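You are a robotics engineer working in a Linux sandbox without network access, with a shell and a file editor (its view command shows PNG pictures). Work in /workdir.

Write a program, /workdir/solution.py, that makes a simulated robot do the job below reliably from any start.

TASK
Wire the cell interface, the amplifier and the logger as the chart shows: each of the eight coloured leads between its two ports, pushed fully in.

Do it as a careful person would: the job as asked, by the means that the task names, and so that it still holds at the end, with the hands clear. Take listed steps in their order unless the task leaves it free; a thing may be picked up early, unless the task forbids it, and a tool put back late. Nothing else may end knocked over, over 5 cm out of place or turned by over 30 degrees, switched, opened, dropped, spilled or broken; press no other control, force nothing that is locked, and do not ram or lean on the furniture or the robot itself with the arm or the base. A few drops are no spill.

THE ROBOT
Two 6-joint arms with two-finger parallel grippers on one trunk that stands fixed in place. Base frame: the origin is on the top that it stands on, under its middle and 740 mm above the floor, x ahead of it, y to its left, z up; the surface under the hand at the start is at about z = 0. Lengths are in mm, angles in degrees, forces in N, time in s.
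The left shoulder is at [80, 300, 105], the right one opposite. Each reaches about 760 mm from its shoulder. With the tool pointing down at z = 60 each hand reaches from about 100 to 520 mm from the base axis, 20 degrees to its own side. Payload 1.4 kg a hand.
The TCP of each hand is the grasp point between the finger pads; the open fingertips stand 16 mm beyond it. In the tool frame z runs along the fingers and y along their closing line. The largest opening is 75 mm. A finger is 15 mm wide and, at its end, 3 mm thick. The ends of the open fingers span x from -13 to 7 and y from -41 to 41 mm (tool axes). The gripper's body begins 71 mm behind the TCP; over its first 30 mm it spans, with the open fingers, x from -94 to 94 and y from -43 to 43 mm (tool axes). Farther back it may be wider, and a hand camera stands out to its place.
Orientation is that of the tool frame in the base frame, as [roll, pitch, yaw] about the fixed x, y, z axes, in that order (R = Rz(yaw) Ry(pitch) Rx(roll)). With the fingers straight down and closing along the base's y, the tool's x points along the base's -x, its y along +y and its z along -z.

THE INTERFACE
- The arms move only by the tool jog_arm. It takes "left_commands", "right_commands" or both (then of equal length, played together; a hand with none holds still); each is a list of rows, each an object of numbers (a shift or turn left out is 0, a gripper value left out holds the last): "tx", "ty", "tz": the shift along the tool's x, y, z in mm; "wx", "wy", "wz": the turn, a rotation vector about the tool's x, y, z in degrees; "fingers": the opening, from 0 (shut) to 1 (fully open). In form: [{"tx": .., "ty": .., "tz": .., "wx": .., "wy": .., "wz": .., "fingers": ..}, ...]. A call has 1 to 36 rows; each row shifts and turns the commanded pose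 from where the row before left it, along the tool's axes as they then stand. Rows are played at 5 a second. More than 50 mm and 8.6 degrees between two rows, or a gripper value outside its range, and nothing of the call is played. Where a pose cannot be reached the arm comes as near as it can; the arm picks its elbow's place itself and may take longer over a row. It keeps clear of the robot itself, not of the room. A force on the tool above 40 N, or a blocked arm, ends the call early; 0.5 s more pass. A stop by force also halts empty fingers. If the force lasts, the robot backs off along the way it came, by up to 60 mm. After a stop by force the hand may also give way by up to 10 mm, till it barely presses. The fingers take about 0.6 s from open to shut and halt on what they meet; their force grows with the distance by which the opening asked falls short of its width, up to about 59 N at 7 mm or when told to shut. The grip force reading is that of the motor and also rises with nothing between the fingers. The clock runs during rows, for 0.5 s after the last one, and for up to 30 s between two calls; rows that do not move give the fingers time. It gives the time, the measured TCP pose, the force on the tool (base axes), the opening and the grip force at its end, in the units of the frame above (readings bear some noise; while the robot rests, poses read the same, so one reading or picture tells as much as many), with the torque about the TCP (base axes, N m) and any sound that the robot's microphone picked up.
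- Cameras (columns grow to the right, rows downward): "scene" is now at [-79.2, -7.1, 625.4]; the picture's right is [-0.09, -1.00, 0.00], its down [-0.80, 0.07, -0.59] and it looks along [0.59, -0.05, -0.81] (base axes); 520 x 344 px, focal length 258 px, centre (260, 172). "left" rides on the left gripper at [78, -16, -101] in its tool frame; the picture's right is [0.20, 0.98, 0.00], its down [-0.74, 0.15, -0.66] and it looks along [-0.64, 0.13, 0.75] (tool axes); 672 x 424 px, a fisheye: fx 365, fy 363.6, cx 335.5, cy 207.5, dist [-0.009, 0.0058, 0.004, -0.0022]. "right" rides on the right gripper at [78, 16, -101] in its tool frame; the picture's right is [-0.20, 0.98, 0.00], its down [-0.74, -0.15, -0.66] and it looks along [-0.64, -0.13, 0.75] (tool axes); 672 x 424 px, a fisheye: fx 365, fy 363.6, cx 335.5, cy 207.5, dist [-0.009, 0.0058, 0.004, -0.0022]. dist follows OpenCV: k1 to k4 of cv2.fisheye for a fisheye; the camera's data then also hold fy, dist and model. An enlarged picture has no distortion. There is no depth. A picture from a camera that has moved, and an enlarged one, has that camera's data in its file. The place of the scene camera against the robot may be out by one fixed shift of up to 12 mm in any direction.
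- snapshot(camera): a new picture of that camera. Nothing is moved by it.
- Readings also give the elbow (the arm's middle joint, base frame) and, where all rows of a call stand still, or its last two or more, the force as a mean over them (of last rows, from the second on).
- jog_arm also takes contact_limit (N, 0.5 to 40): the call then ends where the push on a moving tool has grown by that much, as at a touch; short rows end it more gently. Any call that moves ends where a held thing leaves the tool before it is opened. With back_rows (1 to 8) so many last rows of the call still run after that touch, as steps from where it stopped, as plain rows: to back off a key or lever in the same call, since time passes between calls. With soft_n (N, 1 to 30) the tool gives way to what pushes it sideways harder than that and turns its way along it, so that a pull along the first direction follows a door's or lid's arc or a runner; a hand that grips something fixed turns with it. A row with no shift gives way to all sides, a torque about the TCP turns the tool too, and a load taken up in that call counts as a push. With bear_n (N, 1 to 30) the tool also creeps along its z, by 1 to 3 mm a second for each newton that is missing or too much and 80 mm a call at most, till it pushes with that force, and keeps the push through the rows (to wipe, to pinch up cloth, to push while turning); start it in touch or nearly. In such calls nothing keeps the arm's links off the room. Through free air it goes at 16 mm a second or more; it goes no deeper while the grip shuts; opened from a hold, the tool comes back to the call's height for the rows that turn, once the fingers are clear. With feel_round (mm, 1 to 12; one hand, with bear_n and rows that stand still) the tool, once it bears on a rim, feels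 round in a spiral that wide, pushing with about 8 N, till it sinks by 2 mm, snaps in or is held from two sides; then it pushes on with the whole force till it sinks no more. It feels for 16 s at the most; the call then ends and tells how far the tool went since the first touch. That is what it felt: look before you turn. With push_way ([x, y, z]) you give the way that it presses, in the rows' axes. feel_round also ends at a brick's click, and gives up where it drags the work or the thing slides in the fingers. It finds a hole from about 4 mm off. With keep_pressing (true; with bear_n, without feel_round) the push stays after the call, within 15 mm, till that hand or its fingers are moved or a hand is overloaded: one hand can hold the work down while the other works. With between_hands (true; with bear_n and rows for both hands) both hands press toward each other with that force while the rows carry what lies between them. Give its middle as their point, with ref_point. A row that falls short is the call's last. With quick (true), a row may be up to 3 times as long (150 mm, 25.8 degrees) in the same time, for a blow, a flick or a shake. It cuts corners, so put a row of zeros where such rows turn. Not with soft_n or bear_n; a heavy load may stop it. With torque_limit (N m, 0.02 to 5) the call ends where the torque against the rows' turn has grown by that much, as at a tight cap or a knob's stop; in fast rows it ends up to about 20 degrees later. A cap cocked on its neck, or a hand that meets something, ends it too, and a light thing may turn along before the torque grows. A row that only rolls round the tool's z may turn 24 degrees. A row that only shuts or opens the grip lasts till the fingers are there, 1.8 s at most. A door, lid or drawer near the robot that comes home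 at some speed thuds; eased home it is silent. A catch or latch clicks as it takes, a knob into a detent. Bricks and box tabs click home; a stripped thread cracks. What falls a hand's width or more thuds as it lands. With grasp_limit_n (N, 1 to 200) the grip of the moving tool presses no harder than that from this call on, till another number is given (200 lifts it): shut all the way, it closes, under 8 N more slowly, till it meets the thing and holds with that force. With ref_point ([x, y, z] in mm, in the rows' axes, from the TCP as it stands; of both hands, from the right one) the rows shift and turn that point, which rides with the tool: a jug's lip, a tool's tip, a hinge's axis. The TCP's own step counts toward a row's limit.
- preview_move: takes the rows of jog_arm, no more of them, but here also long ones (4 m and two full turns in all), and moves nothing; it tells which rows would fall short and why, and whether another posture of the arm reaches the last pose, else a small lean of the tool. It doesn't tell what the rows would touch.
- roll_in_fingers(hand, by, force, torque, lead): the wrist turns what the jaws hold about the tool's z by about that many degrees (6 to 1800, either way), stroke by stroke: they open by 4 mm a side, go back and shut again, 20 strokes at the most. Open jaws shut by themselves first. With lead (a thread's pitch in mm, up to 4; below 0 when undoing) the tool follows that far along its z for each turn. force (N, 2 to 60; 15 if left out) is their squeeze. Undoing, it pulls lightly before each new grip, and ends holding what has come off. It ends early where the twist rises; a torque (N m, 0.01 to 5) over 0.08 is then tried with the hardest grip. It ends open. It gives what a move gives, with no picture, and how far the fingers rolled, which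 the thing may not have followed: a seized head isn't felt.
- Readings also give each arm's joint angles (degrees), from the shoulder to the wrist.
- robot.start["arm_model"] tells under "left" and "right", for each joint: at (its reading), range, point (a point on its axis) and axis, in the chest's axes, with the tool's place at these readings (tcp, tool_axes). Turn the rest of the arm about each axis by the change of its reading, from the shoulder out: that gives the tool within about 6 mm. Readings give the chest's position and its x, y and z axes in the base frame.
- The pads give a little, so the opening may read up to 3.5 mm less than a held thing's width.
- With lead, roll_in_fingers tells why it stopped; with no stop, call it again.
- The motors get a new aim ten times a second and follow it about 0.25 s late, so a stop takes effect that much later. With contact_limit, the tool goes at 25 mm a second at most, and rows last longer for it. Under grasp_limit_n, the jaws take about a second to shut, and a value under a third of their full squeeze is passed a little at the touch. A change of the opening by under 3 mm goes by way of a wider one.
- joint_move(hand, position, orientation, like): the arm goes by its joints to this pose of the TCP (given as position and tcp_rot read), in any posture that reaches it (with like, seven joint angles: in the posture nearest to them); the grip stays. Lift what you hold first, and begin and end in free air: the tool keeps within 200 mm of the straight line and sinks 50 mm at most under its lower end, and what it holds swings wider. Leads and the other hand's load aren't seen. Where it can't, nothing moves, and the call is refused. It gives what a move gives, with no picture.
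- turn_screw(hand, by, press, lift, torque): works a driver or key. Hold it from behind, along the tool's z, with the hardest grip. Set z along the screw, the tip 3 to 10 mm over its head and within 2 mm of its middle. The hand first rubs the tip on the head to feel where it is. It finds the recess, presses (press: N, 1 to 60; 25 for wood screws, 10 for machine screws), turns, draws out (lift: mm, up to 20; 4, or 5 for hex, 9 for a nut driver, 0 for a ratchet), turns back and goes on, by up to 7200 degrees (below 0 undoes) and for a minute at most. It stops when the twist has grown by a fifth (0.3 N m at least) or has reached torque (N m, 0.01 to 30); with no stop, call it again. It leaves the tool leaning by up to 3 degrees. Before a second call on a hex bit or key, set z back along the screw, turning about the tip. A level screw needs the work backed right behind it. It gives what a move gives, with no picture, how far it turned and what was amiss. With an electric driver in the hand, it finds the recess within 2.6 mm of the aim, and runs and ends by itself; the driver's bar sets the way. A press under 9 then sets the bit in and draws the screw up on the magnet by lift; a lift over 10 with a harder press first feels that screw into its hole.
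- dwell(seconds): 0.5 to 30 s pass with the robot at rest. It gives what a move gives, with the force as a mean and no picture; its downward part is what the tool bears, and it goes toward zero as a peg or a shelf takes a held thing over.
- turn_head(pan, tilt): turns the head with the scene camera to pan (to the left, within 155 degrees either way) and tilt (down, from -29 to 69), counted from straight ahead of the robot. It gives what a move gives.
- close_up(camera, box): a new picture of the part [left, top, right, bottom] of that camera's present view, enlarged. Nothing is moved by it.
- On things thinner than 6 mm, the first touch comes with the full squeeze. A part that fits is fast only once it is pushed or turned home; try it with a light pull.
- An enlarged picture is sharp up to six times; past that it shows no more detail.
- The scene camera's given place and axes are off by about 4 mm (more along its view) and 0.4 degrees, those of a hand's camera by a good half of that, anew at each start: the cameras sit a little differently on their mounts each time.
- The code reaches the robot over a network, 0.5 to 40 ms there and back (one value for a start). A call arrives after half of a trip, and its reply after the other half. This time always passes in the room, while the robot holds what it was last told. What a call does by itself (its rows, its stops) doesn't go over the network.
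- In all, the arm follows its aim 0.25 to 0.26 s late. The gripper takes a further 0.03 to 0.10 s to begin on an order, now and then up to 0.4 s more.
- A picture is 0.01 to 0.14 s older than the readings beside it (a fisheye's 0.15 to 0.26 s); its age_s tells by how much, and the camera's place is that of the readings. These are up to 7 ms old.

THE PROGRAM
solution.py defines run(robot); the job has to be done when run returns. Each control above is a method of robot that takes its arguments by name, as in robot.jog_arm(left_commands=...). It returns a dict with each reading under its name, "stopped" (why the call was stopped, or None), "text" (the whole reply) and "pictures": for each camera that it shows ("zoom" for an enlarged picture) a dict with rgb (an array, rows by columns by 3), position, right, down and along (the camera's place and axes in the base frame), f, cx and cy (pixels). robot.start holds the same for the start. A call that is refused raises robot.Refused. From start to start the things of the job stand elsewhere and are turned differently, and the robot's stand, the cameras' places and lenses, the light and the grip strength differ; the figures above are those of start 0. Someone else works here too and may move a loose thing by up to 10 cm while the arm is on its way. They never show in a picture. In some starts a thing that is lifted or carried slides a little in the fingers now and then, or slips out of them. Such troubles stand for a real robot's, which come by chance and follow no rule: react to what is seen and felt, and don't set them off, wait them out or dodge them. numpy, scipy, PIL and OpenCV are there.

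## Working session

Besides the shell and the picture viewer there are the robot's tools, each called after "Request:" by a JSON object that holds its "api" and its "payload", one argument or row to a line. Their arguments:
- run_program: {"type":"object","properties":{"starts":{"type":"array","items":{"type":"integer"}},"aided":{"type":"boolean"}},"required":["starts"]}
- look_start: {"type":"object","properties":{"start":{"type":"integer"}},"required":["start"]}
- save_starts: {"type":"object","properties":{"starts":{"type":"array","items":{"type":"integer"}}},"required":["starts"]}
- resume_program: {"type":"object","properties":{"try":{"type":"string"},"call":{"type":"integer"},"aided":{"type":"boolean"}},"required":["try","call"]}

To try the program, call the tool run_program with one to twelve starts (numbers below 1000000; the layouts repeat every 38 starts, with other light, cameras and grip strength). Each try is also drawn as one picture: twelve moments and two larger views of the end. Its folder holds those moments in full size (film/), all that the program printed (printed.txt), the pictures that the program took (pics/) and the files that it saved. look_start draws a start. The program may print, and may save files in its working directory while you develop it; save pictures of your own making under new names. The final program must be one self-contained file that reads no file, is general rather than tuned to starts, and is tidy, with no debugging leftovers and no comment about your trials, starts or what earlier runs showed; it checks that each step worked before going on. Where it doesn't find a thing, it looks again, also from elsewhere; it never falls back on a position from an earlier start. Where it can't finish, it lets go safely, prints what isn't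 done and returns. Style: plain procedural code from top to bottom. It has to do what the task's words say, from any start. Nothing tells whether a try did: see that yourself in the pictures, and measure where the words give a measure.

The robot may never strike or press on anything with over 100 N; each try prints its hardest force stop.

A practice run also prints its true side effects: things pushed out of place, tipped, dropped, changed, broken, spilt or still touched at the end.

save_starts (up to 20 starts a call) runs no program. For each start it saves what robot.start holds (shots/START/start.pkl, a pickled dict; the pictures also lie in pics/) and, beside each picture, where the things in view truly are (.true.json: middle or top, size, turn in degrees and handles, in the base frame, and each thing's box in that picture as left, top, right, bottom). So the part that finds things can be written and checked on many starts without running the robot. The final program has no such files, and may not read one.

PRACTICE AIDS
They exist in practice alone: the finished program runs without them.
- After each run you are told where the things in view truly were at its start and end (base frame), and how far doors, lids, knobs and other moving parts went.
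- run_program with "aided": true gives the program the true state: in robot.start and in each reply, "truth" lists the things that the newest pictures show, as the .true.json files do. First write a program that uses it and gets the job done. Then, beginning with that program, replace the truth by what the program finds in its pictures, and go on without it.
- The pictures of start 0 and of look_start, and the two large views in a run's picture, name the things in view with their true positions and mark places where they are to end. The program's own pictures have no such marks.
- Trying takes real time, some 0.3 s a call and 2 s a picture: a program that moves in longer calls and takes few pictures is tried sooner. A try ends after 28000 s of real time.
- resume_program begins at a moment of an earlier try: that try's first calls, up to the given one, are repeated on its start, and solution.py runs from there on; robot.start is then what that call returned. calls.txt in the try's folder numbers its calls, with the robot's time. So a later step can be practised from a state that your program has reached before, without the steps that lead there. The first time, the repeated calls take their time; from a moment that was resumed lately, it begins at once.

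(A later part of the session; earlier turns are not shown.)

```bash
cd /workdir && wc -l parts/*.py && cat parts/p3_belief.py
```

```text
  176 parts/p1_geometry.py
  182 parts/p2_edges.py
  438 parts/p3_belief.py
  200 parts/p4_motion.py
  333 parts/p5_handling.py
  497 parts/p6_plan.py
 1826 total


# ---------------------------------------------------------------- calibration

# One Kalman filter holds, for each arm, the offsets of its joints, their sag under the hand's weight and
# the error of its camera's mount; then the error of the scene camera; then x, y and heading of each box.
ARM_AT, MOUNT_AT, BOXES_AT = {'left': 0, 'right': 18}, {'left': 12, 'right': 30, 'scene': 36}, 42
ARM_DOUBT = [1.5, 2, 2, 2, 2, 2.5] + [1] * 6 + [0.7, 0.7, 1, 0.25, 0.25, 0.25]
FIRST_DOUBT = ARM_DOUBT * 2 + [7, 7, 8, 0.5, 0.5, 0.5] + [30, 30, 8] * 3


def joint_errors(belief, hand, q):
    offsets, sags = belief[ARM_AT[hand]:ARM_AT[hand] + 12].reshape(2, 6)
    return offsets + sags * jacobian(hand, q, [-30, 0, -110])[2] / 300


def true_pose(belief, hand, read):
    q = joints_for(hand, read)
    return forward(hand, q + joint_errors(belief, hand, q))


def reading_for(belief, hand, T):
    """What the arm reads when its tool truly is at T."""
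    q = joints_for(hand, T)
    return forward(hand, q - joint_errors(belief, hand, q - joint_errors(belief, hand, q)))


def where(job, hand):
    return true_pose(job.belief, hand, read_pose(job.reply, hand))


def camera_pose(job, belief, picture):
    camera = picture['camera']
    error = from_vector(belief[MOUNT_AT[camera]:MOUNT_AT[camera] + 6])
    if camera == 'scene':
        return given_pose(picture) @ error
    return true_pose(belief, camera, picture['read']) @ job.mount[camera] @ error


def port_pose(belief, port):
    x, y, heading = belief[BOXES_AT + 3 * port[0]:][:3]
    return level_pose([x, y, PORT_Z], heading) @ pose(place=[0, -PITCH * port[1], 0])


def seat_pose(job, port):
    """The pose of a plug that is fully in."""
    return port_pose(job.belief, port) @ pose(place=[-COLLAR, 0, 0])


def unfinished(job):
    return [colour for colour, ports in CHART.items() if any(port not in job.seated for port in ports)]


def doubt_box(job, box):
    at = BOXES_AT + 3 * box
    job.doubt[at:at + 3, at:at + 3] += np.diag([1.5, 1.0, 0.4]) ** 2


def place_box(job, box, T):
    job.belief[BOXES_AT + 3 * box:][:3] = *T[:2, 3], heading_of(T)
    doubt_box(job, box)


def learn(job, picture, port, seen, information):
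    """Corrects the belief by the pose at which a picture showed a port."""
    measured = inverse(picture['pose']) @ seen

    def miss(belief):
        return to_vector(inverse(measured) @ inverse(camera_pose(job, belief, picture)) @ port_pose(belief, port))

    belief, at = job.belief, MOUNT_AT[picture['camera']]
    for _ in range(2):
        missed = miss(belief)
        slopes = np.array([miss(belief + nudge) - missed for nudge in 0.01 * np.eye(len(belief))]).T / 0.01
        play = slopes[:, at:at + 6] * ([0.6, 0.6, 0.6, 0.3, 0.3, 0.3] if picture['camera'] in SIDE else 0.03)
        noise = (2 * np.linalg.inv(information + 1e-3 * np.eye(6)) + play @ play.T
                 + np.diag([0.5, 0.2, 0.5, 0.3, 1.0, 0.4]) ** 2)
        gain = job.doubt @ slopes.T @ np.linalg.inv(slopes @ job.doubt @ slopes.T + noise)
        belief = job.belief - gain @ (missed - slopes @ (belief - job.belief))
    job.belief, job.doubt = belief, job.doubt - gain @ slopes @ job.doubt


# ---------------------------------------------------------------- the view from the head

TABLE = grid_of(np.arange(0, 560), np.arange(-780, 781), [HALF])[:, :, 0]


def scene_view(job, region, focus=900):
    """One sharp picture of a region (a list of points), pieced together from enlargements."""
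    whole = dict(job.robot.snapshot(camera='scene')['pictures']['scene'], camera='scene')
    whole['pose'] = camera_pose(job, job.belief, whole)
    size, zoom = np.array(whole['rgb'].shape[1::-1]), focus / whole['f']
    at, last = pixels(whole, region) * zoom, np.floor(size * zoom - size)
    low = np.clip(at.min(0), 0, last).astype(int)
    high = np.clip(at.max(0) - size, low, last).astype(int)
    view = dict(whole, rgb=np.zeros((*(high - low + size)[::-1], 3), np.uint8), f=focus,
                cx=whole['cx'] * zoom - low[0], cy=whole['cy'] * zoom - low[1])
    for corner in points_of(*[np.linspace(a, b, int(np.ceil((b - a) / (n - 6))) + 1)
                              for a, b, n in zip(low, high, size)]):
        tile = job.robot.close_up(camera='scene', box=(np.r_[corner, corner + size] / zoom).tolist())
        tile = tile['pictures']['zoom']
        scale = focus / tile['f']
        place = np.array([[scale, 0, view['cx'] - scale * tile['cx']], [0, scale, view['cy'] - scale * tile['cy']]])
        cv2.warpAffine(tile['rgb'], place, view['rgb'].shape[1::-1], view['rgb'], cv2.INTER_LINEAR,
                       cv2.BORDER_TRANSPARENT)
    return view


def table_view(job):
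    sides = (-750, 750) if job.wall is None else (job.wall, job.wall + 1200)
    return scene_view(job, [[x, y, z] for x, z in ((25, 0), (500, 90)) for y in sides])


def head_views(job):
    """Pictures of the table, each with the head turned another way."""
    for pan, tilt in ((0, 60), (0, 48), (15, 55), (-15, 55)):
        job.robot.turn_head(pan=pan, tilt=tilt)
        yield table_view(job)


def find_boxes(view):
    """The poses of the three boxes, by the rows of discs on their panels; None if one is missing."""
    step, field = 1.5, edge_field(view, 1.2)
    spots = grid_of(np.arange(280, 540, step), np.arange(-540, 580, step), [PORT_Z])[:, :, 0]
    discs = {}
    for heading in range(-30, 31, 15):
        T, outline = level_pose((0, 0, 0), heading), disc_outline([0], 20)
        score = np.hstack([edge_scores(view, field, T, outline, strip.reshape(-1, 3)).reshape(strip.shape[:2])
                           for strip in np.array_split(spots, 24, axis=1)])
        discs[heading] = cv2.GaussianBlur(cv2.dilate(score, np.ones((3, 3))), (0, 0), 0.8)
    light = sum(sample(logarithm(view, 1.5).mean(2), pixels(view, spots + [0, y, 0])) for y in (-7, 7)) / 2

    def at_port(image, heading, place):
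        way = turn(z=heading)[1::-1, 1] * PITCH / step
        return cv2.warpAffine(image, np.c_[np.eye(2), place * way], image.shape[::-1])

    boxes = {}
    for box in (AMPLIFIER, INTERFACE, LOGGER):
        allowed, best = 1, 0.7
        if box != AMPLIFIER:
            beside = apply(inverse(boxes[AMPLIFIER]), spots)
            gap = beside[..., 1] - 5 * PITCH if box == INTERFACE else -beside[..., 1] - 7 * PITCH
            allowed = (gap > 35) & (gap < 160) & (abs(beside[..., 0]) < 120)
        for heading in range(-36, 37):
            score = np.mean([at_port(discs[round(heading / 15) * 15], heading, k) for k in range(PORTS[box])], 0)
            if box == AMPLIFIER:   # its last two discs are white and black
                score += 0.15 * np.clip(at_port(light, heading, 6) - at_port(light, heading, 7), 0, 1)
            score *= allowed
            if score.max() > best:
                best, boxes[box] = score.max(), level_pose(spots.reshape(-1, 3)[score.argmax()], heading)
        if box not in boxes:
            return None
    return boxes


def follow_box(job, view, box):
    """Corrects the belief if a box has shifted; tells whether the box was found."""
    expected, outline = port_pose(job.belief, (box, 0)), disc_outline(range(PORTS[box]), 20)
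    plugs = silhouettes(view, [apply(seat_pose(job, port), points_of([-24, 16], [-8, 8], [-8, 8]))
                               for port in job.seated])
    shown = sample(plugs, pixels(view, apply(expected, outline[0]))[None])[0] == 0
    outline, field = tuple(part[shown] for part in outline), edge_field(view, 1.5)
    for reach in (0, 30, 110):
        shifts, best = points_of(steps(reach, 2), steps(reach, 2), [0]), -1
        for heading in steps(reach / 4, 2):
            T = expected @ pose(turn(z=heading))
            scores = edge_scores(view, field, T, outline, shifts)
            if scores.max() > best:
                best, found = scores.max(), shifted(T, shifts[scores.argmax()])
        seen, _, share = fit_edges(view, found, outline, (4, 3, 2, 2), (8, 8, 0.1, 0.1, 0.1, 3), dark=True)
        if share > 0.68:
            if abs(apply(seen, outline[0]) - apply(expected, outline[0])).max() > 3:
                place_box(job, box, seen)
            return True
    return False


def find_wall(view):
    """The y of the line where the table meets the wall on the right."""
    strip = TABLE[200:, :420] * [1, 1, 0]
    at = pixels(view, strip)
    slope = abs(cv2.Sobel(sample(logarithm(view, 1.0).mean(2), at), -1, 1, 0))
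    return strip[0, np.median(slope * (at[..., 0] < view['rgb'].shape[1] - 5), axis=0).argmax(), 1]


def fingers_in(job, picture):
    """The corners of the two fingers in a hand's picture."""
    half = job.reply[picture['camera'] + '_gripper_width'] / 2
    return [apply(picture['tool'], [(x, side * (half + y), z) for x, z, thick in FINGER for y in (0, thick)])
            for side in (1, -1)]


def parked_robot():
    """The corners of those parts of the parked robot that hide some of the table from the head."""
    solids = [points_of([-50, 50], [-50, 50], [0, 40]), points_of([-50, 32], [-800, 800], [0])]
    for hand, side in SIDE.items():
        solids.append(np.concatenate([joint + points_of([-38, 22], [-38, 38], [-15, 15])
                                      for joint in links(hand, PARKED)[0][:2]]))
        solids.append(points_of([20, 97], [195 * side, 350 * side], [0, 5]))
        solids.append(points_of([-20, 106], [258 * side, 346 * side], [0, 138]))
    return solids


def hidden_table(job, view):
    """Where the boxes or the plugs in them hide the table, and where the robot's black and white parts do."""
    rack = [apply(port_pose(job.belief, (box, 0)), points_of(*box_span(box).T)) for box in range(3)]
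    rack += [np.r_[left[[0, 1, 4, 5]], right[[2, 3, 6, 7]]] for left, right in zip(rack, rack[1:])]
    rack += [apply(seat_pose(job, port), points_of([-14, 16], [-8, 8], [-8, 8])) for port in job.seated]
    robot = fingers_in(job, view) if view['camera'] in SIDE else parked_robot()
    at, far = pixels(view, TABLE), port_pose(job.belief, (AMPLIFIER, 0))[0, 3] + 90
    outside = (abs(TABLE[..., 1] - job.wall - 588) > 578) | (TABLE[..., 0] > far)
    return (sample(1 - silhouettes(view, rack), at) == 0) | outside, sample(silhouettes(view, robot), at) > 0


def without_specks(mask, least):
    _, labels, sizes, _ = cv2.connectedComponentsWithStats(np.uint8(mask))
    return np.float32(mask & (sizes[labels, cv2.CC_STAT_AREA] >= least))


def map_leads(job, view):
    """The table in a picture: for each lead, the colour of the bare table and a map of where the lead lies.

    The white lead is told from the table's lit parts, the black one from its shaded parts.
    """
    above, (rack, robot) = sample(view['rgb'], pixels(view, TABLE)), hidden_table(job, view)
    bare = np.where((rack | robot)[..., None], np.median(above[~rack & ~robot], 0), cv2.blur(above, (3, 3)))
    lit = cv2.resize(percentile_filter(bare[::5, ::5], 68, (13, 13, 1)).astype(np.float32), above.shape[1::-1])
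    grounds = {**dict.fromkeys(CHART, lit), 'black': cv2.medianBlur(above, 51)}
    masks = {**colour_masks(above, lit), 'black': colour_masks(above, grounds['black'])['black']}
    masks['black'] &= cv2.dilate(np.uint8(rack), np.ones((13, 13))) == 0
    masks = {colour: mask & ~rack & (~robot | (colour in HUES)) for colour, mask in masks.items()}
    leads = {colour: without_specks(masks[colour], 35) for colour in HUES}
    for colour in ('white', 'black'):   # the pins and the shadows of the other leads do not count
        apart = cv2.dilate(sum(leads.values()), np.ones((11, 11))) == 0
        leads[colour] = without_specks(masks[colour] & apart, 110 if colour in unfinished(job) else 220)
    return SimpleNamespace(view=view, grounds=grounds, masks=masks, leads=leads)


def parted_by(table, colour, other):
    """Whether the picture of a lead falls into more pieces than it would without another lead."""
    lead, mask = table.leads[colour], table.masks[colour]
    bridges = cv2.dilate(table.leads[other], np.ones((13, 13))) * cv2.dilate(lead, np.ones((31, 31))) > 0
    parted, joined = (cv2.connectedComponents(np.uint8(image))[1][lead > 0] for image in (mask, mask | bridges))
    return len(set(parted)) > len(set(joined))


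def lies_under(table, colour, other):
    """Whether another lead lies across this one. White and black may look parted even where they are on top."""
    return parted_by(table, colour, other) and (colour in HUES or not parted_by(table, other, colour))


def survey(job):
    """Looks at the boxes and the leads from the head."""
    for view in head_views(job):
        if all([follow_box(job, view, box) for box in range(3)]):
            return map_leads(job, view)
    raise Trouble('a box is no longer found')


def on_table(image, points):
    """The values of a map of the table at some points."""
    return sample(image, (np.asarray(points) - TABLE[0, 0])[None, :, 1::-1])[0]


def cable_behind(lead, plug):
    """How much of a cable runs on from the tail of a plug at this pose, from 0 to 1."""
    fan = np.array([[turn(z=off)[:, 0] * -back for off in steps(45, 5)] for back in (14, 18, 22, 26)]) + [TAIL, 0, 0]
    return on_table(lead, apply(plug, fan.reshape(-1, 3))).reshape(4, -1).max(1).mean()


def find_plugs(job, table, colour):
    """The loose plugs of a lead."""
    lead, found, plugs = table.leads[colour], [], []
    filled = cv2.GaussianBlur(np.float32(table.masks[colour]), (0, 0), 5)
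    shifts, zoom = points_of(steps(6, 1.5), steps(6, 1.5), [0]), 1.7 if table.view['camera'] in SIDE else 1
    while filled.max() > 0.44 and len(found) < 10:
        spot = np.unravel_index(filled.argmax(), filled.shape)
        cv2.circle(filled, spot[::-1], 19, 0, -1)
        near = crop(table.view, TABLE[spot], round(60 * zoom))
        field, mask = edge_field(near, zoom), np.float32(colour_masks(near['rgb'], table.grounds[colour][spot])[colour])
        fitted = search_plug(near, field, mask, [level_pose(TABLE[spot], h) for h in range(0, 360, 12)], shifts)
        T = max(fitted, key=lambda pair: pair[0] + 0.3 * cable_behind(lead, pair[1]))[1]
        score, T = search_plug(near, field, mask, [T @ pose(turn(z=h)) for h in steps(9, 3)], shifts / 3, 1.0)[0]
        misses = sum(name == colour and np.linalg.norm(place - T[:3, 3]) < 12 for name, place in job.missed)
        found.append((score + 0.3 * cable_behind(lead, T) - 0.2 * misses, T))
    for score, T in sorted(found, key=lambda pair: -pair[0]):
        if score > 1.3 and all(np.linalg.norm(T[:3, 3] - other.pose[:3, 3]) > 28 for other in plugs):
            plugs.append(SimpleNamespace(colour=colour, pose=T, score=score))
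    return plugs[:sum(port not in job.seated for port in CHART[colour])]


def cable_at(lead, near):
    """The pose of a lead's bare cable close to the pose near, and headed about alike; None if there is none."""
    points, middle = TABLE[lead > 0], near[:3, 3]
    for _ in range(3):
        piece = points[np.linalg.norm(points - middle, axis=1) < 14]
        if len(piece) < 40:
            return None
        middle = piece.mean(0)
    (across, along), axes = np.linalg.eigh(np.cov(piece[:, :2].T))
    off = wrapped(bearing(axes[:, 1]) - heading_of(near), 90)
    return level_pose(middle, heading_of(near) + off) if across < 7 and along > 40 else None


# ---------------------------------------------------------------- the view from a hand

def hand_view(job, hand, point, half):
    """An enlarged picture from a hand's camera, round a point given in the tool's frame."""
    whole = job.robot.start['pictures'][hand]
    way = apply(inverse(job.mount[hand]), point)
    aside = np.hypot(way[0], way[1]) + 1e-9
    middle = way[:2] / aside * np.arctan2(aside, way[2]) * whole['f'] + [whole['cx'], whole['cy']]
    middle = np.clip(middle, half, np.array(whole['rgb'].shape[1::-1]) - half)
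    picture = job.robot.close_up(camera=hand, box=np.r_[middle - half, middle + half].tolist())['pictures']['zoom']
    picture = dict(picture, camera=hand, read=given_pose(picture) @ inverse(job.given_mount[hand]))
    return dict(picture, pose=camera_pose(job, job.belief, picture), tool=true_pose(job.belief, hand, picture['read']))


def measure_mount(job, hand):
    """Finds where a hand's camera truly sits, by the tips of the open fingers against the wall."""
    tips = np.array([[7, 39.2, 16], [7, -39.2, 16]])
    picture = dict(hand_view(job, hand, tips.mean(0), 150), pose=job.mount[hand])
    grey, sums, targets = cv2.GaussianBlur(picture['rgb'].mean(2), (0, 0), 1), 0, 0
    for tip, (u, v) in zip(tips, pixels(picture, tips).astype(int)):
        left, top = max(u - 60, 0), max(v - 60, 0)
        window = grey[top:v + 60, left:u + 60]
        dark = window < (np.median(window[:10]) + np.percentile(window, 2)) / 2
        row = np.argmax(dark.sum(1) >= 4)
        if row == 0:
            return
        column = np.nonzero(dark[row:row + 4])[1].mean()
        ray = job.mount[hand][:3, :3] @ [left + column - picture['cx'], top + row - picture['cy'], picture['f']]
        across = np.eye(3) - np.outer(ray, ray) / (ray @ ray)
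        sums, targets = sums + across, targets + across @ tip
    place = np.linalg.solve(sums, targets)
    if np.linalg.norm(place - job.mount[hand][:3, 3]) < 12:
        job.mount[hand] = pose(job.mount[hand][:3, :3], place)


def unhidden(job, picture, T, outline, plugs=()):
    """The part of an outline at the pose T that neither the fingers nor these plugs hide."""
    solids = fingers_in(job, picture) + [apply(plug, points_of([-12, 15], [-7.5, 7.5], [-7.5, 7.5])) for plug in plugs]
    shown = sample(1 - silhouettes(picture, solids), pixels(picture, apply(T, outline[0]))[None])[0] > 0
    return outline[0][shown], outline[1][shown]


def sight_port(job, picture, port, expected, reach, plugs=(), least=0.4):
    """The pose of a port in a hand's picture, the information on it, and the share of the discs' rims found.

    reach: how far off it may be.
    """
    plugs = [*plugs, *(expected @ inverse(port_pose(job.belief, port)) @ seat_pose(job, other)
                       for other in job.seated)]
    places = np.arange(PORTS[port[0]]) - port[1]
    outline = unhidden(job, picture, expected, disc_outline(places, 16 if reach > 15 else 40), plugs)
    if len(outline[0]) < 12:
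        raise Trouble('the panel is hidden')
    step = 1.5 if reach > 15 else 0.5
    scale = picture['f'] / np.linalg.norm(eye_of(picture, expected))
    field = edge_field(picture, 0.7 * step * scale)
    shifts = points_of([0], steps(reach, step), steps(reach, step)) @ expected[:3, :3].T
    toward = -eye_of(picture, expected) / np.linalg.norm(eye_of(picture, expected))
    best = -1
    for depth, roll in points_of(steps(reach / 2, 3 * reach / 8 + 2), steps(reach / 6, 2)):
        T = expected @ pose(turn(*(roll * toward)), depth * toward)
        scores = edge_scores(picture, field, T, outline, shifts)
        if scores.max() > best:
            best, found = scores.max(), shifted(T, shifts[scores.argmax()])
    give, fitted = [5] * 3 + [reach / 10 + 0.7] * 3, []
    for slip in (0, -PITCH, PITCH) if reach > 15 else (0,):   # the row also matches one place off
        T = found @ pose(place=[0, slip, 0])
        outline = unhidden(job, picture, T, disc_outline(places, 60), plugs)
        if len(outline[0]) > 12:
            fitted.append(fit_edges(picture, T, outline, (6, 4, 3, 2, 2), give, dark=True))
    fitted.sort(key=lambda fit: 0.002 * abs(apply(inverse(expected), fit[0][:3, 3])[1]) - fit[2])
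    if not fitted or fitted[0][2] < least:
        raise Trouble('the panel is not seen well')
    return fitted[0]


def fit_plug(job, picture, mask, poses, shifts, give):
    """Searches the poses with the shifts for a plug and fits the best finds; returns a score and the pose."""
    scale = picture['f'] / np.linalg.norm(eye_of(picture, poses[0]))
    fine, fitted = edge_field(picture, 0.2 * scale, True), []
    for _, T in search_plug(picture, edge_field(picture, 0.45 * scale, True), mask, poses, shifts, 1.5)[:4]:
        for reaches in ((10, 7, 5), (4, 3, 2, 2)):
            outline = unhidden(job, picture, T, plug_outline(eye_of(picture, T), 0.7))
            if len(outline[0]) > 40:
                T = fit_edges(picture, T, outline, reaches, give)[0]
        fitted.append(T)
    return search_plug(picture, fine, None, fitted, np.zeros((1, 3)), 0.7)[0]


def sight_lying_plug(job, picture, plug):
    """The pose of a plug on the table in a hand's picture. It may lie tilted on another lead."""
    around = apply(plug.pose, points_of(steps(30, 5), [-25, -20, -15, 15, 20, 25], [-HALF]))
    ground = np.median(sample(picture['rgb'], pixels(picture, around)[None])[0], axis=0)
    masks = colour_masks(picture['rgb'], ground)
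    mask = masks[plug.colour] if plug.colour != 'white' else ~np.any([masks[c] for c in masks if c != 'white'], 0)
    mask = 0.4 * cv2.GaussianBlur(mask.astype(np.float32), (0, 0), 2)
    shifts = points_of(steps(14, 0.8), steps(12, 0.8), [0]) @ plug.pose[:3, :3].T
    flat = [plug.pose @ pose(turn(z=h)) for h in steps(18, 6)]
    tilted = [plug.pose @ pose(turn(z=h) @ turn(y=pitch) @ turn(x=roll), [0, 0, abs(roll) / 15 + abs(pitch) / 5])
              for h, pitch, roll in points_of(steps(18, 9), [-10, 0, 10, 20], np.arange(-30, 46, 15))]
    toward = picture['pose'][:3, 3] - plug.pose[:3, 3]
    nearer, best = [shifted(T, 12 * toward / np.linalg.norm(toward)) for T in flat], (0, None)
    for hint, poses, enough in ((mask, flat, 1), (mask, nearer, 0.65), (None, flat, 0.55),
                                (None if plug.colour == 'black' else mask, tilted, 0.55)):
        if best[0] < enough:
            best = max(best, fit_plug(job, picture, hint, poses, shifts, (3, 3, 3, 6, 5, 5)), key=lambda fit: fit[0])
    if best[0] < 0.36:
        job.missed.append((plug.colour, plug.pose[:3, 3]))
        raise Trouble('the plug is not where it was')
    return best[1]


def sight_held_plug(job, picture, grip):
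    """The pose of the held plug in the tool's frame: its place by its back, its tilt by the far edge of its top."""
    start = picture['tool'] @ grip
    picture = crop(picture, start[:3, 3], 150)
    field, eye = edge_field(picture, 1.5, True), eye_of(picture, start)
    points, tangents = plug_outline(eye, 0.7)
    back = tuple(part[abs(points[:, 0] + 11) < 1.1] for part in (points, tangents))
    shifts, best = points_of([0], steps(2, 0.2), steps(6, 0.2)) @ start[:3, :3].T, -1
    for depth in steps(8, 2):
        T = start @ pose(place=-depth * eye / np.linalg.norm(eye))
        scores = edge_scores(picture, field, T, back, shifts) - 0.0006 * depth ** 2
        if scores.max() > best:
            best, found = scores.max(), shifted(T, shifts[scores.argmax()])
    found = fit_edges(picture, found, back, (3, 2, 2), (2, 1, 2, 0.7, 0.1, 0.1))[0]
    far, hinge = (points_of([10], steps(4.5, 0.5), [HALF]), np.tile([0, 1.0, 0], (19, 1))), pose(place=[-10, 0, HALF])
    tilted = {pitch: found @ hinge @ pose(turn(y=pitch)) @ inverse(hinge) for pitch in steps(14, 0.25)}
    T = tilted[max(tilted, key=lambda pitch: edge_scores(picture, field, tilted[pitch], far, np.zeros((1, 3)))[0]
                   * (0.45 + 0.55 * np.exp(-(pitch / 5) ** 2)) * (eye_of(picture, tilted[pitch])[2] > HALF + 5))]
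    outline = unhidden(job, picture, T, plug_outline(eye_of(picture, T), 0.5))
    if best < 0.33 or len(outline[0]) < 40:
        raise Trouble('the plug is not seen well in the fingers')
    return inverse(picture['tool']) @ fit_edges(picture, T, outline, (2, 2), (2, 1, 2, 0.7, 3, 0.4))[0]
```

```bash
cd /workdir && cat parts/p5_handling.py
```

```text
# ---------------------------------------------------------------- handling a plug

def dip_of(plug):
    """How far a plug's pin points downward."""
    return -np.degrees(np.arcsin(plug[2, 0]))


def grasp_pose(plug, twist, lean, gap=3.2):
    """The tool on a plug, turned against it by twist, with the fingertips gap above the plug's underside."""
    heading = heading_of(plug) + twist
    T = tool_pose(plug[:3, 3], heading, lean - np.clip(dip_of(plug) * np.cos(np.radians(twist)), -3, 25))
    corner = turn(z=heading) @ [0.2 * (lean - LEAN) - 1, 0, gap - HALF]
    return shifted(T, corner - T[:3, :3] @ [7, 0, 16])


def grip_after(plug, twist, T):
    """The pose of a plug in the tool's frame, once the fingers at T have shut on it and squared it."""
    return inverse(T) @ pose(turn(z=heading_of(plug) + wrapped(twist, 90)) @ turn(y=dip_of(plug)), plug[:3, 3])


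def opening_for(twist):
    return 25 + 0.3 * abs(wrapped(twist, 90))


def hover(T):
    """The tool straight above T, high enough to pass over the leads that hang from the ports."""
    return shifted(T, [0, 0, max(0, 84 - T[2, 3])])


def at_depth(port, depth, rise=0.0):
    """The pose of a plug whose tip is so deep in the port with this pose."""
    return port @ pose(place=[depth - TIP, 0, rise])


USUAL_GRIP = inverse(grasp_pose(np.eye(4), 0, LEAN))


def holds_plug(job, hand):
    return 11.3 < job.reply[hand + '_gripper_width'] < 14.6


def check_hold(job, hand):
    if not holds_plug(job, hand):
        raise Trouble('the plug slipped out')


def can_grasp(job, blocks, hand, plug, twist, lean, margin=4.0):
    T = grasp_pose(plug, twist, lean)
    return fits(job, blocks, hand, [T, hover(T)], hand_balls(hand, opening_for(twist), None), margin)


def look_down(job, hand, point, heading, distance, opening, half=90):
    """Takes a picture of a point with the hand's camera, steeply from above and behind."""
    ahead = np.array([78, 0, -101]) + distance * np.array([-0.36, 0, 0.93])
    blocks, balls = obstacles(job), hand_balls(hand, opening, None)
    for swing, farther, lean in points_of([0, 15, -15, 35, -35, 70, -70], [0, 25], [18, 30, 42, 5]):
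        T = tool_pose(point + [0, 0, farther], heading + swing, lean) @ pose(place=-ahead)
        if fits(job, blocks, hand, [T], balls, 8):
            travel(job, hand, [T], opening)
            return hand_view(job, hand, apply(inverse(where(job, hand)), point), half)
    raise Trouble('the hand cannot get there to look')


def come_down(job, hand, plug, twist, lean, gap):
    """Sets the open fingers round a plug at this pose, with another twist or more lean if room or reach is short.

    Returns the twist, and by how much the fingers have stopped too high.
    """
    blocks = obstacles(job)
    twists = [twist + off for off in (0, 7, -7, 14, -14, 24, -24) if not off or abs(wrapped(twist + off, 90)) < 30]
    leans = [lean + more for more in (0, 5, 10) if not more or lean + more - dip_of(plug) < LEAN + 2]
    for twist, lean in product(twists, leans):
        if can_grasp(job, blocks, hand, plug, twist, lean, 1.5):
            break
    else:
        raise Trouble('there is no room for the hand')
    T = grasp_pose(plug, twist, lean, gap)
    travel(job, hand, [hover(T)], opening_for(twist))
    move(job, hand, [shifted(T, [0, 0, 22])], 16, rest=0)
    move_exactly(job, hand, shifted(T, [0, 0, 13]))
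    if move(job, hand, [T], 5, free=False, contact_limit=18)[2, 3] > T[2, 3] + 2.2 and gap > 0:
        move(job, hand, [T], 5, free=False, contact_limit=18)
    return twist, where(job, hand)[2, 3] - T[2, 3]


def grasp(job, hand, plug, twist, lean, gap):
    """Takes hold of a plug at this pose."""
    twist, short = come_down(job, hand, plug, twist, lean, gap)
    if short > 4.5:
        raise Trouble('something is under the fingers')
    T = where(job, hand)
    width = set_fingers(job, hand, 0)
    if not holds_plug(job, hand):
        raise Trouble(f'the fingers shut on {width} mm')
    job.grip[hand] = grip_after(plug, twist, T)


def pick_plug(job, hand, plug, twist, lean):
    """Takes a plug from the table. The fingertips stay above a cable that flanks it, or they would catch it."""
    picture = look_down(job, hand, plug.pose[:3, 3], heading_of(plug.pose) + twist, 170, opening_for(twist))
    gap = job.chance.uniform(2, 5.5) if job.failures[plug.colour] else 3.2
    grasp(job, hand, sight_lying_plug(job, picture, plug), twist, lean, 6.2 if plug.flanked else gap)


def pick_cable(job, hand, cable, twist, lean):
    """Pinches a cable at this pose or a little before it, with the fingertips on the table, and lifts it."""
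    picture = look_down(job, hand, cable.pose[:3, 3], heading_of(cable.pose) + twist, 200, opening_for(twist), 130)
    lead = map_leads(job, picture).leads[cable.colour]
    pieces = (cable_at(lead, cable.pose @ pose(place=[-back, 0, 0])) for back in range(0, 40, 6))
    seen = next((piece for piece in pieces if piece is not None), None)
    if seen is None:
        raise Trouble('the cable is not where it was')
    come_down(job, hand, seen, twist, lean, -5)
    width = set_fingers(job, hand, 0.8)   # short of the full squeeze, which can force the cable off the pads
    if width > 15:
        raise Trouble(f'the fingers shut on {width} mm')
    job.grip[hand] = inverse(where(job, hand)) @ cable.pose
    move(job, hand, [hover(where(job, hand))], 14, rest=0)


def arc_over(pivot, start, end, radius):
    """Points from above start to above end, at a radius from the pivot."""
    points = np.linspace(start, end, int(np.linalg.norm((end - start)[:2]) / 80) + 2)
    heights = pivot[2] + np.sqrt(np.maximum(radius ** 2 - np.square(points - pivot)[:, :2].sum(1), 0))
    return np.c_[points[:, :2], np.maximum(heights, 90)]


def holding_pose(job, blocks, hand, point, heading):
    """A pose in which the hand holds the bend of its lead at a point, turned toward a heading; or None."""
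    grip, outward = job.grip[hand], outward_of(hand, point)
    for farther, share, lean in points_of([0, 40, 80], [1, 0.5, 0], [LEAN, 55, 68, 81, 100]):
        T = tool_pose((0, 0, 0), outward + share * np.clip(heading - outward, -45, 45), lean)
        T = shifted(T, point + farther * turn(z=outward)[:, 0] - apply(T @ grip, BEND))
        if workable(hand, joints_for(hand, T), 7) and fits(job, blocks, hand, [T], hand_balls(hand, 14, grip), 20):
            return T
    return None


def bring(job, hand, goal, pivot, landing=None):
    """Carries the held plug to above the pose goal, so high that its lead does not sweep the table.

    pivot: the lead's other end. With a landing, that end is lifted out from among the other leads too, and is
    laid down on top of them at that pose.
    """
    move(job, hand, [hover(where(job, hand))], 14, rest=0)
    check_hold(job, hand)
    grip, blocks = job.grip[hand], obstacles(job)
    ends = where(job, hand), hover(goal @ inverse(grip))
    here, there = (apply(T @ grip, BEND) for T in ends)
    first, last = (bearing([T[1, 1], -T[0, 1]]) for T in ends)
    if landing is None:
        points = arc_over(pivot, here, there, SPAN - 30) if np.linalg.norm(there - here) > 60 else []
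        headings = np.linspace(first, last, len(points))
    else:
        touch = apply(landing, [60, 0, -HALF])   # the plug tips over and is drawn back from where it touches down
        flight = np.r_[arc_over(pivot, here, pivot, SPAN + 10), arc_over(pivot, pivot, touch, 0) + [0, 0, SPAN + 50]]
        points = np.r_[flight, arc_over(touch, touch, there, SPAN + 73)]
        away = bearing(there - touch)   # a lead that is bent much would swing the plug round
        headings = np.interp(range(len(points)), [0, len(flight) - 1], [first, np.clip(away, last - 35, last + 35)])
    poses = [holding_pose(job, blocks, hand, point, heading) for point, heading in zip(points, headings)]
    travel(job, hand, [T for T in poses if T is not None] + [ends[1]], anchor=pivot if landing is None else None)
    check_hold(job, hand)


def lay_down(job, hand, spot):
    """Lowers the held plug onto the table at the pose spot."""
    T = shifted(spot, [0, 0, 2.5]) @ inverse(job.grip[hand])
    move(job, hand, [shifted(T, [0, 0, 16])], 14, rest=0, free=False)
    move(job, hand, [T], 5, free=False, contact_limit=18)
    set_fingers(job, hand, 28)
    job.grip[hand] = None


def carry(job, hand, plugs, pace):
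    """Takes the held plug along straight lines through these poses."""
    move(job, hand, [plug @ inverse(job.grip[hand]) for plug in plugs], pace)


def sight_both(job, hand, port, last, reach):
    """Looks at the held plug and its port, last seen at last: the port's pose, and the pin's tip in its frame."""
    check_hold(job, hand)
    picture = hand_view(job, hand, USUAL_GRIP[:3, 3], 120)
    job.grip[hand] = sight_held_plug(job, picture, job.grip[hand])
    plug = picture['tool'] @ job.grip[hand]
    expected = pose(port_pose(job.belief, port)[:3, :3], last[:3, 3])
    try:
        seen = sight_port(job, picture, port, expected, reach, [plug])[0]
    except Trouble:
        seen = sight_port(job, picture, port, expected, 14, [plug], 0.6)[0]
    tip = apply(inverse(seen) @ plug, [TIP, 0, 0])
    job.engaged = tip[0] > -0.5
    return seen, tip


def press(job, hand, seen, depth, force, pace=6):
    """Takes the pin to a depth, with the soft joints wound up to give this force.

    A hard push slants downward, which keeps the box from sliding.
    """
    grip = job.grip[hand]
    q = joints_for(hand, reading_for(job.belief, hand, at_depth(seen, depth) @ inverse(grip)))
    push = seen[:3, :3] @ [force, 0, -0.8 * max(force - 3, 0)]
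    torques = jacobian(hand, q, apply(grip, [TIP - 5, 0, 0])).T @ push
    play(job, hand, [forward(hand, q + np.degrees(torques / STIFFNESS))], pace, free=False)


def pull_out(job, hand, port, seen):
    """Draws the pin straight back; tells whether it came clear of the port."""
    press(job, hand, seen, -10, -2, 4)
    return sight_both(job, hand, port, seen, 6)[1][0] < -2


def line_up(job, hand, port, seen):
    """Sets the pin right before the hole; returns the port's pose as seen from there."""
    for tolerance in (1.2, 1.6, 2.2, 3.5):
        move_exactly(job, hand, at_depth(seen, -4) @ inverse(job.grip[hand]))
        seen, tip = sight_both(job, hand, port, seen, 5)
        if np.hypot(*tip[1:]) < tolerance:
            return seen
    raise Trouble('the pin cannot be lined up')


def enter(job, hand, port):
    """Puts the pin of the held plug into the hole; returns the port's pose as seen from there."""
    seen, tip = sight_both(job, hand, port, port_pose(job.belief, port), 9)
    if not fits(job, obstacles(job), hand, [at_depth(seen, FULL_DEPTH) @ inverse(job.grip[hand])],
                hand_balls(hand, 14, None), -2.0):
        raise Trouble('the plug sits badly in the fingers')
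    for attempt in range(6):
        if job.snapped or tip[0] > 2.5 and np.hypot(*tip[1:]) < 3 or attempt and not pull_out(job, hand, port, seen):
            return seen @ pose(place=[0, tip[1], tip[2]])
        if attempt == 5 or tip[0] > 9:
            raise Trouble('the pin does not find the hole')
        seen = line_up(job, hand, port, seen)
        job.engaged = True
        if attempt in (2, 4):
            way = (inverse(where(job, hand)) @ seen)[:3, 0]
            play(job, hand, [], rest=2, free=False, bear_n=8, feel_round=4, push_way=way.tolist())
            settle(job, hand, read_pose(job.reply, hand))
        else:
            press(job, hand, seen, 8, 3, 4)
        seen, tip = sight_both(job, hand, port, seen, 6)


def push_home(job, hand, port, seen):
    """Pushes the plug on, no harder than it takes, and eases off again; tells whether it went home."""
    for force in (7, 10, 13, 16, 19, 22):
        press(job, hand, seen, 11, force)
        if job.snapped or apply(inverse(seen) @ where(job, hand) @ job.grip[hand], [TIP, 0, 0])[0] > FULL_DEPTH + 6:
            break
    if job.snapped:
        press(job, hand, seen, FULL_DEPTH, force)
    press(job, hand, seen, FULL_DEPTH if job.snapped else 11, 0, 12)
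    return job.snapped or sight_both(job, hand, port, seen, 6)[1][0] > HOME_DEPTH


def shake_off(job, hand, port):
    """Dips the pin and draws it back, so that a lead that has got onto it drops off."""
    near = at_depth(port_pose(job.belief, port), -18, 12)
    ways = [[near, near @ pose(turn(y=dip), [-back, 0, 25]), near @ pose(place=[-back, 0, 45]),
             near @ pose(place=[0, 0, 45]), near] for dip, back in ((35, 40), (20, 25), (0, 10))]
    for way in ways:
        if fits(job, obstacles(job), hand, [T @ inverse(job.grip[hand]) for T in way], hand_balls(hand, 14, None), 0):
            return carry(job, hand, way, 12)


def back_away(job, hand, port):
    set_fingers(job, hand, 24)
    job.grip[hand] = None
    move(job, hand, [shifted(where(job, hand), port_pose(job.belief, port)[:3, :3] @ [-14, 0, 36])], 12, rest=0)


def inspect(job, hand, port):
    """Looks at a port from above: the pose of the plug in it, and how deep it sits; None and 0 if it is empty."""
    expected, best = port_pose(job.belief, port), (0.3, None, 0)
    for swing in (0, 25 * SIDE[hand], -25 * SIDE[hand]):
        picture = look_down(job, hand, seat_pose(job, port)[:3, 3], heading_of(expected) + swing, 200, 30)
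        seen, information, share = sight_port(job, picture, port, expected, 12, [seat_pose(job, port)])
        if share > 0.7:
            job.lessons.append((picture, port, seen, information))
        poses = [at_depth(seen, FULL_DEPTH) @ pose(turn(x=roll)) for roll in steps(42, 7)]
        shifts = points_of(np.arange(-11, 2, 0.5), steps(0.5, 0.5), [0]) @ seen[:3, :3].T
        score, T = fit_plug(job, picture, None, poses, shifts, (2, 0.3, 0.15, 4, 1.5, 1.5))
        depth = apply(inverse(seen) @ T, [TIP, 0, 0])[0]
        if score > 0.3 and depth > HOME_DEPTH:
            return T, depth
        best = max(best, (score, T, depth), key=lambda find: find[0])
    return best[1:]


def seat(job, hand, colour, port):
    """Plugs in the plug that is held before its port, and lets go of it.

    One whose pin may be in the port is never carried off, since it would drag the box along.
    """
    try:
        for _ in range(3):
            job.snapped = False
            seen = enter(job, hand, port)
            doubt_box(job, port[0])   # the push may shift it
            if push_home(job, hand, port, seen) or not pull_out(job, hand, port, seen):
                break
            shake_off(job, hand, port)
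        else:
            raise Trouble('the plug does not go in')
    except Trouble as trouble:
        if not job.engaged:
            raise
        print(f'{colour} lead: {trouble}')
    job.seated[port], job.engaged = colour, False
    back_away(job, hand, port)


def make_sure(job, hand, port):
    """Looks whether a plug is fully in, and takes hold of it and pushes again if it is not."""
    job.checked.discard(port)
    for _ in range(3):
        plug, depth = inspect(job, hand, port)
        if depth > HOME_DEPTH:
            return job.checked.add(port)
        colour = job.seated.pop(port)
        if plug is None:
            raise Trouble('the plug is not in its port')
        try:
            grasp(job, hand, plug, 0, LEAN, 3.2)
        finally:
            if job.grip[hand] is None:
                job.seated[port] = colour
        job.engaged = True
        seat(job, hand, colour, port)
    raise Trouble('the plug does not stay fully in')
```

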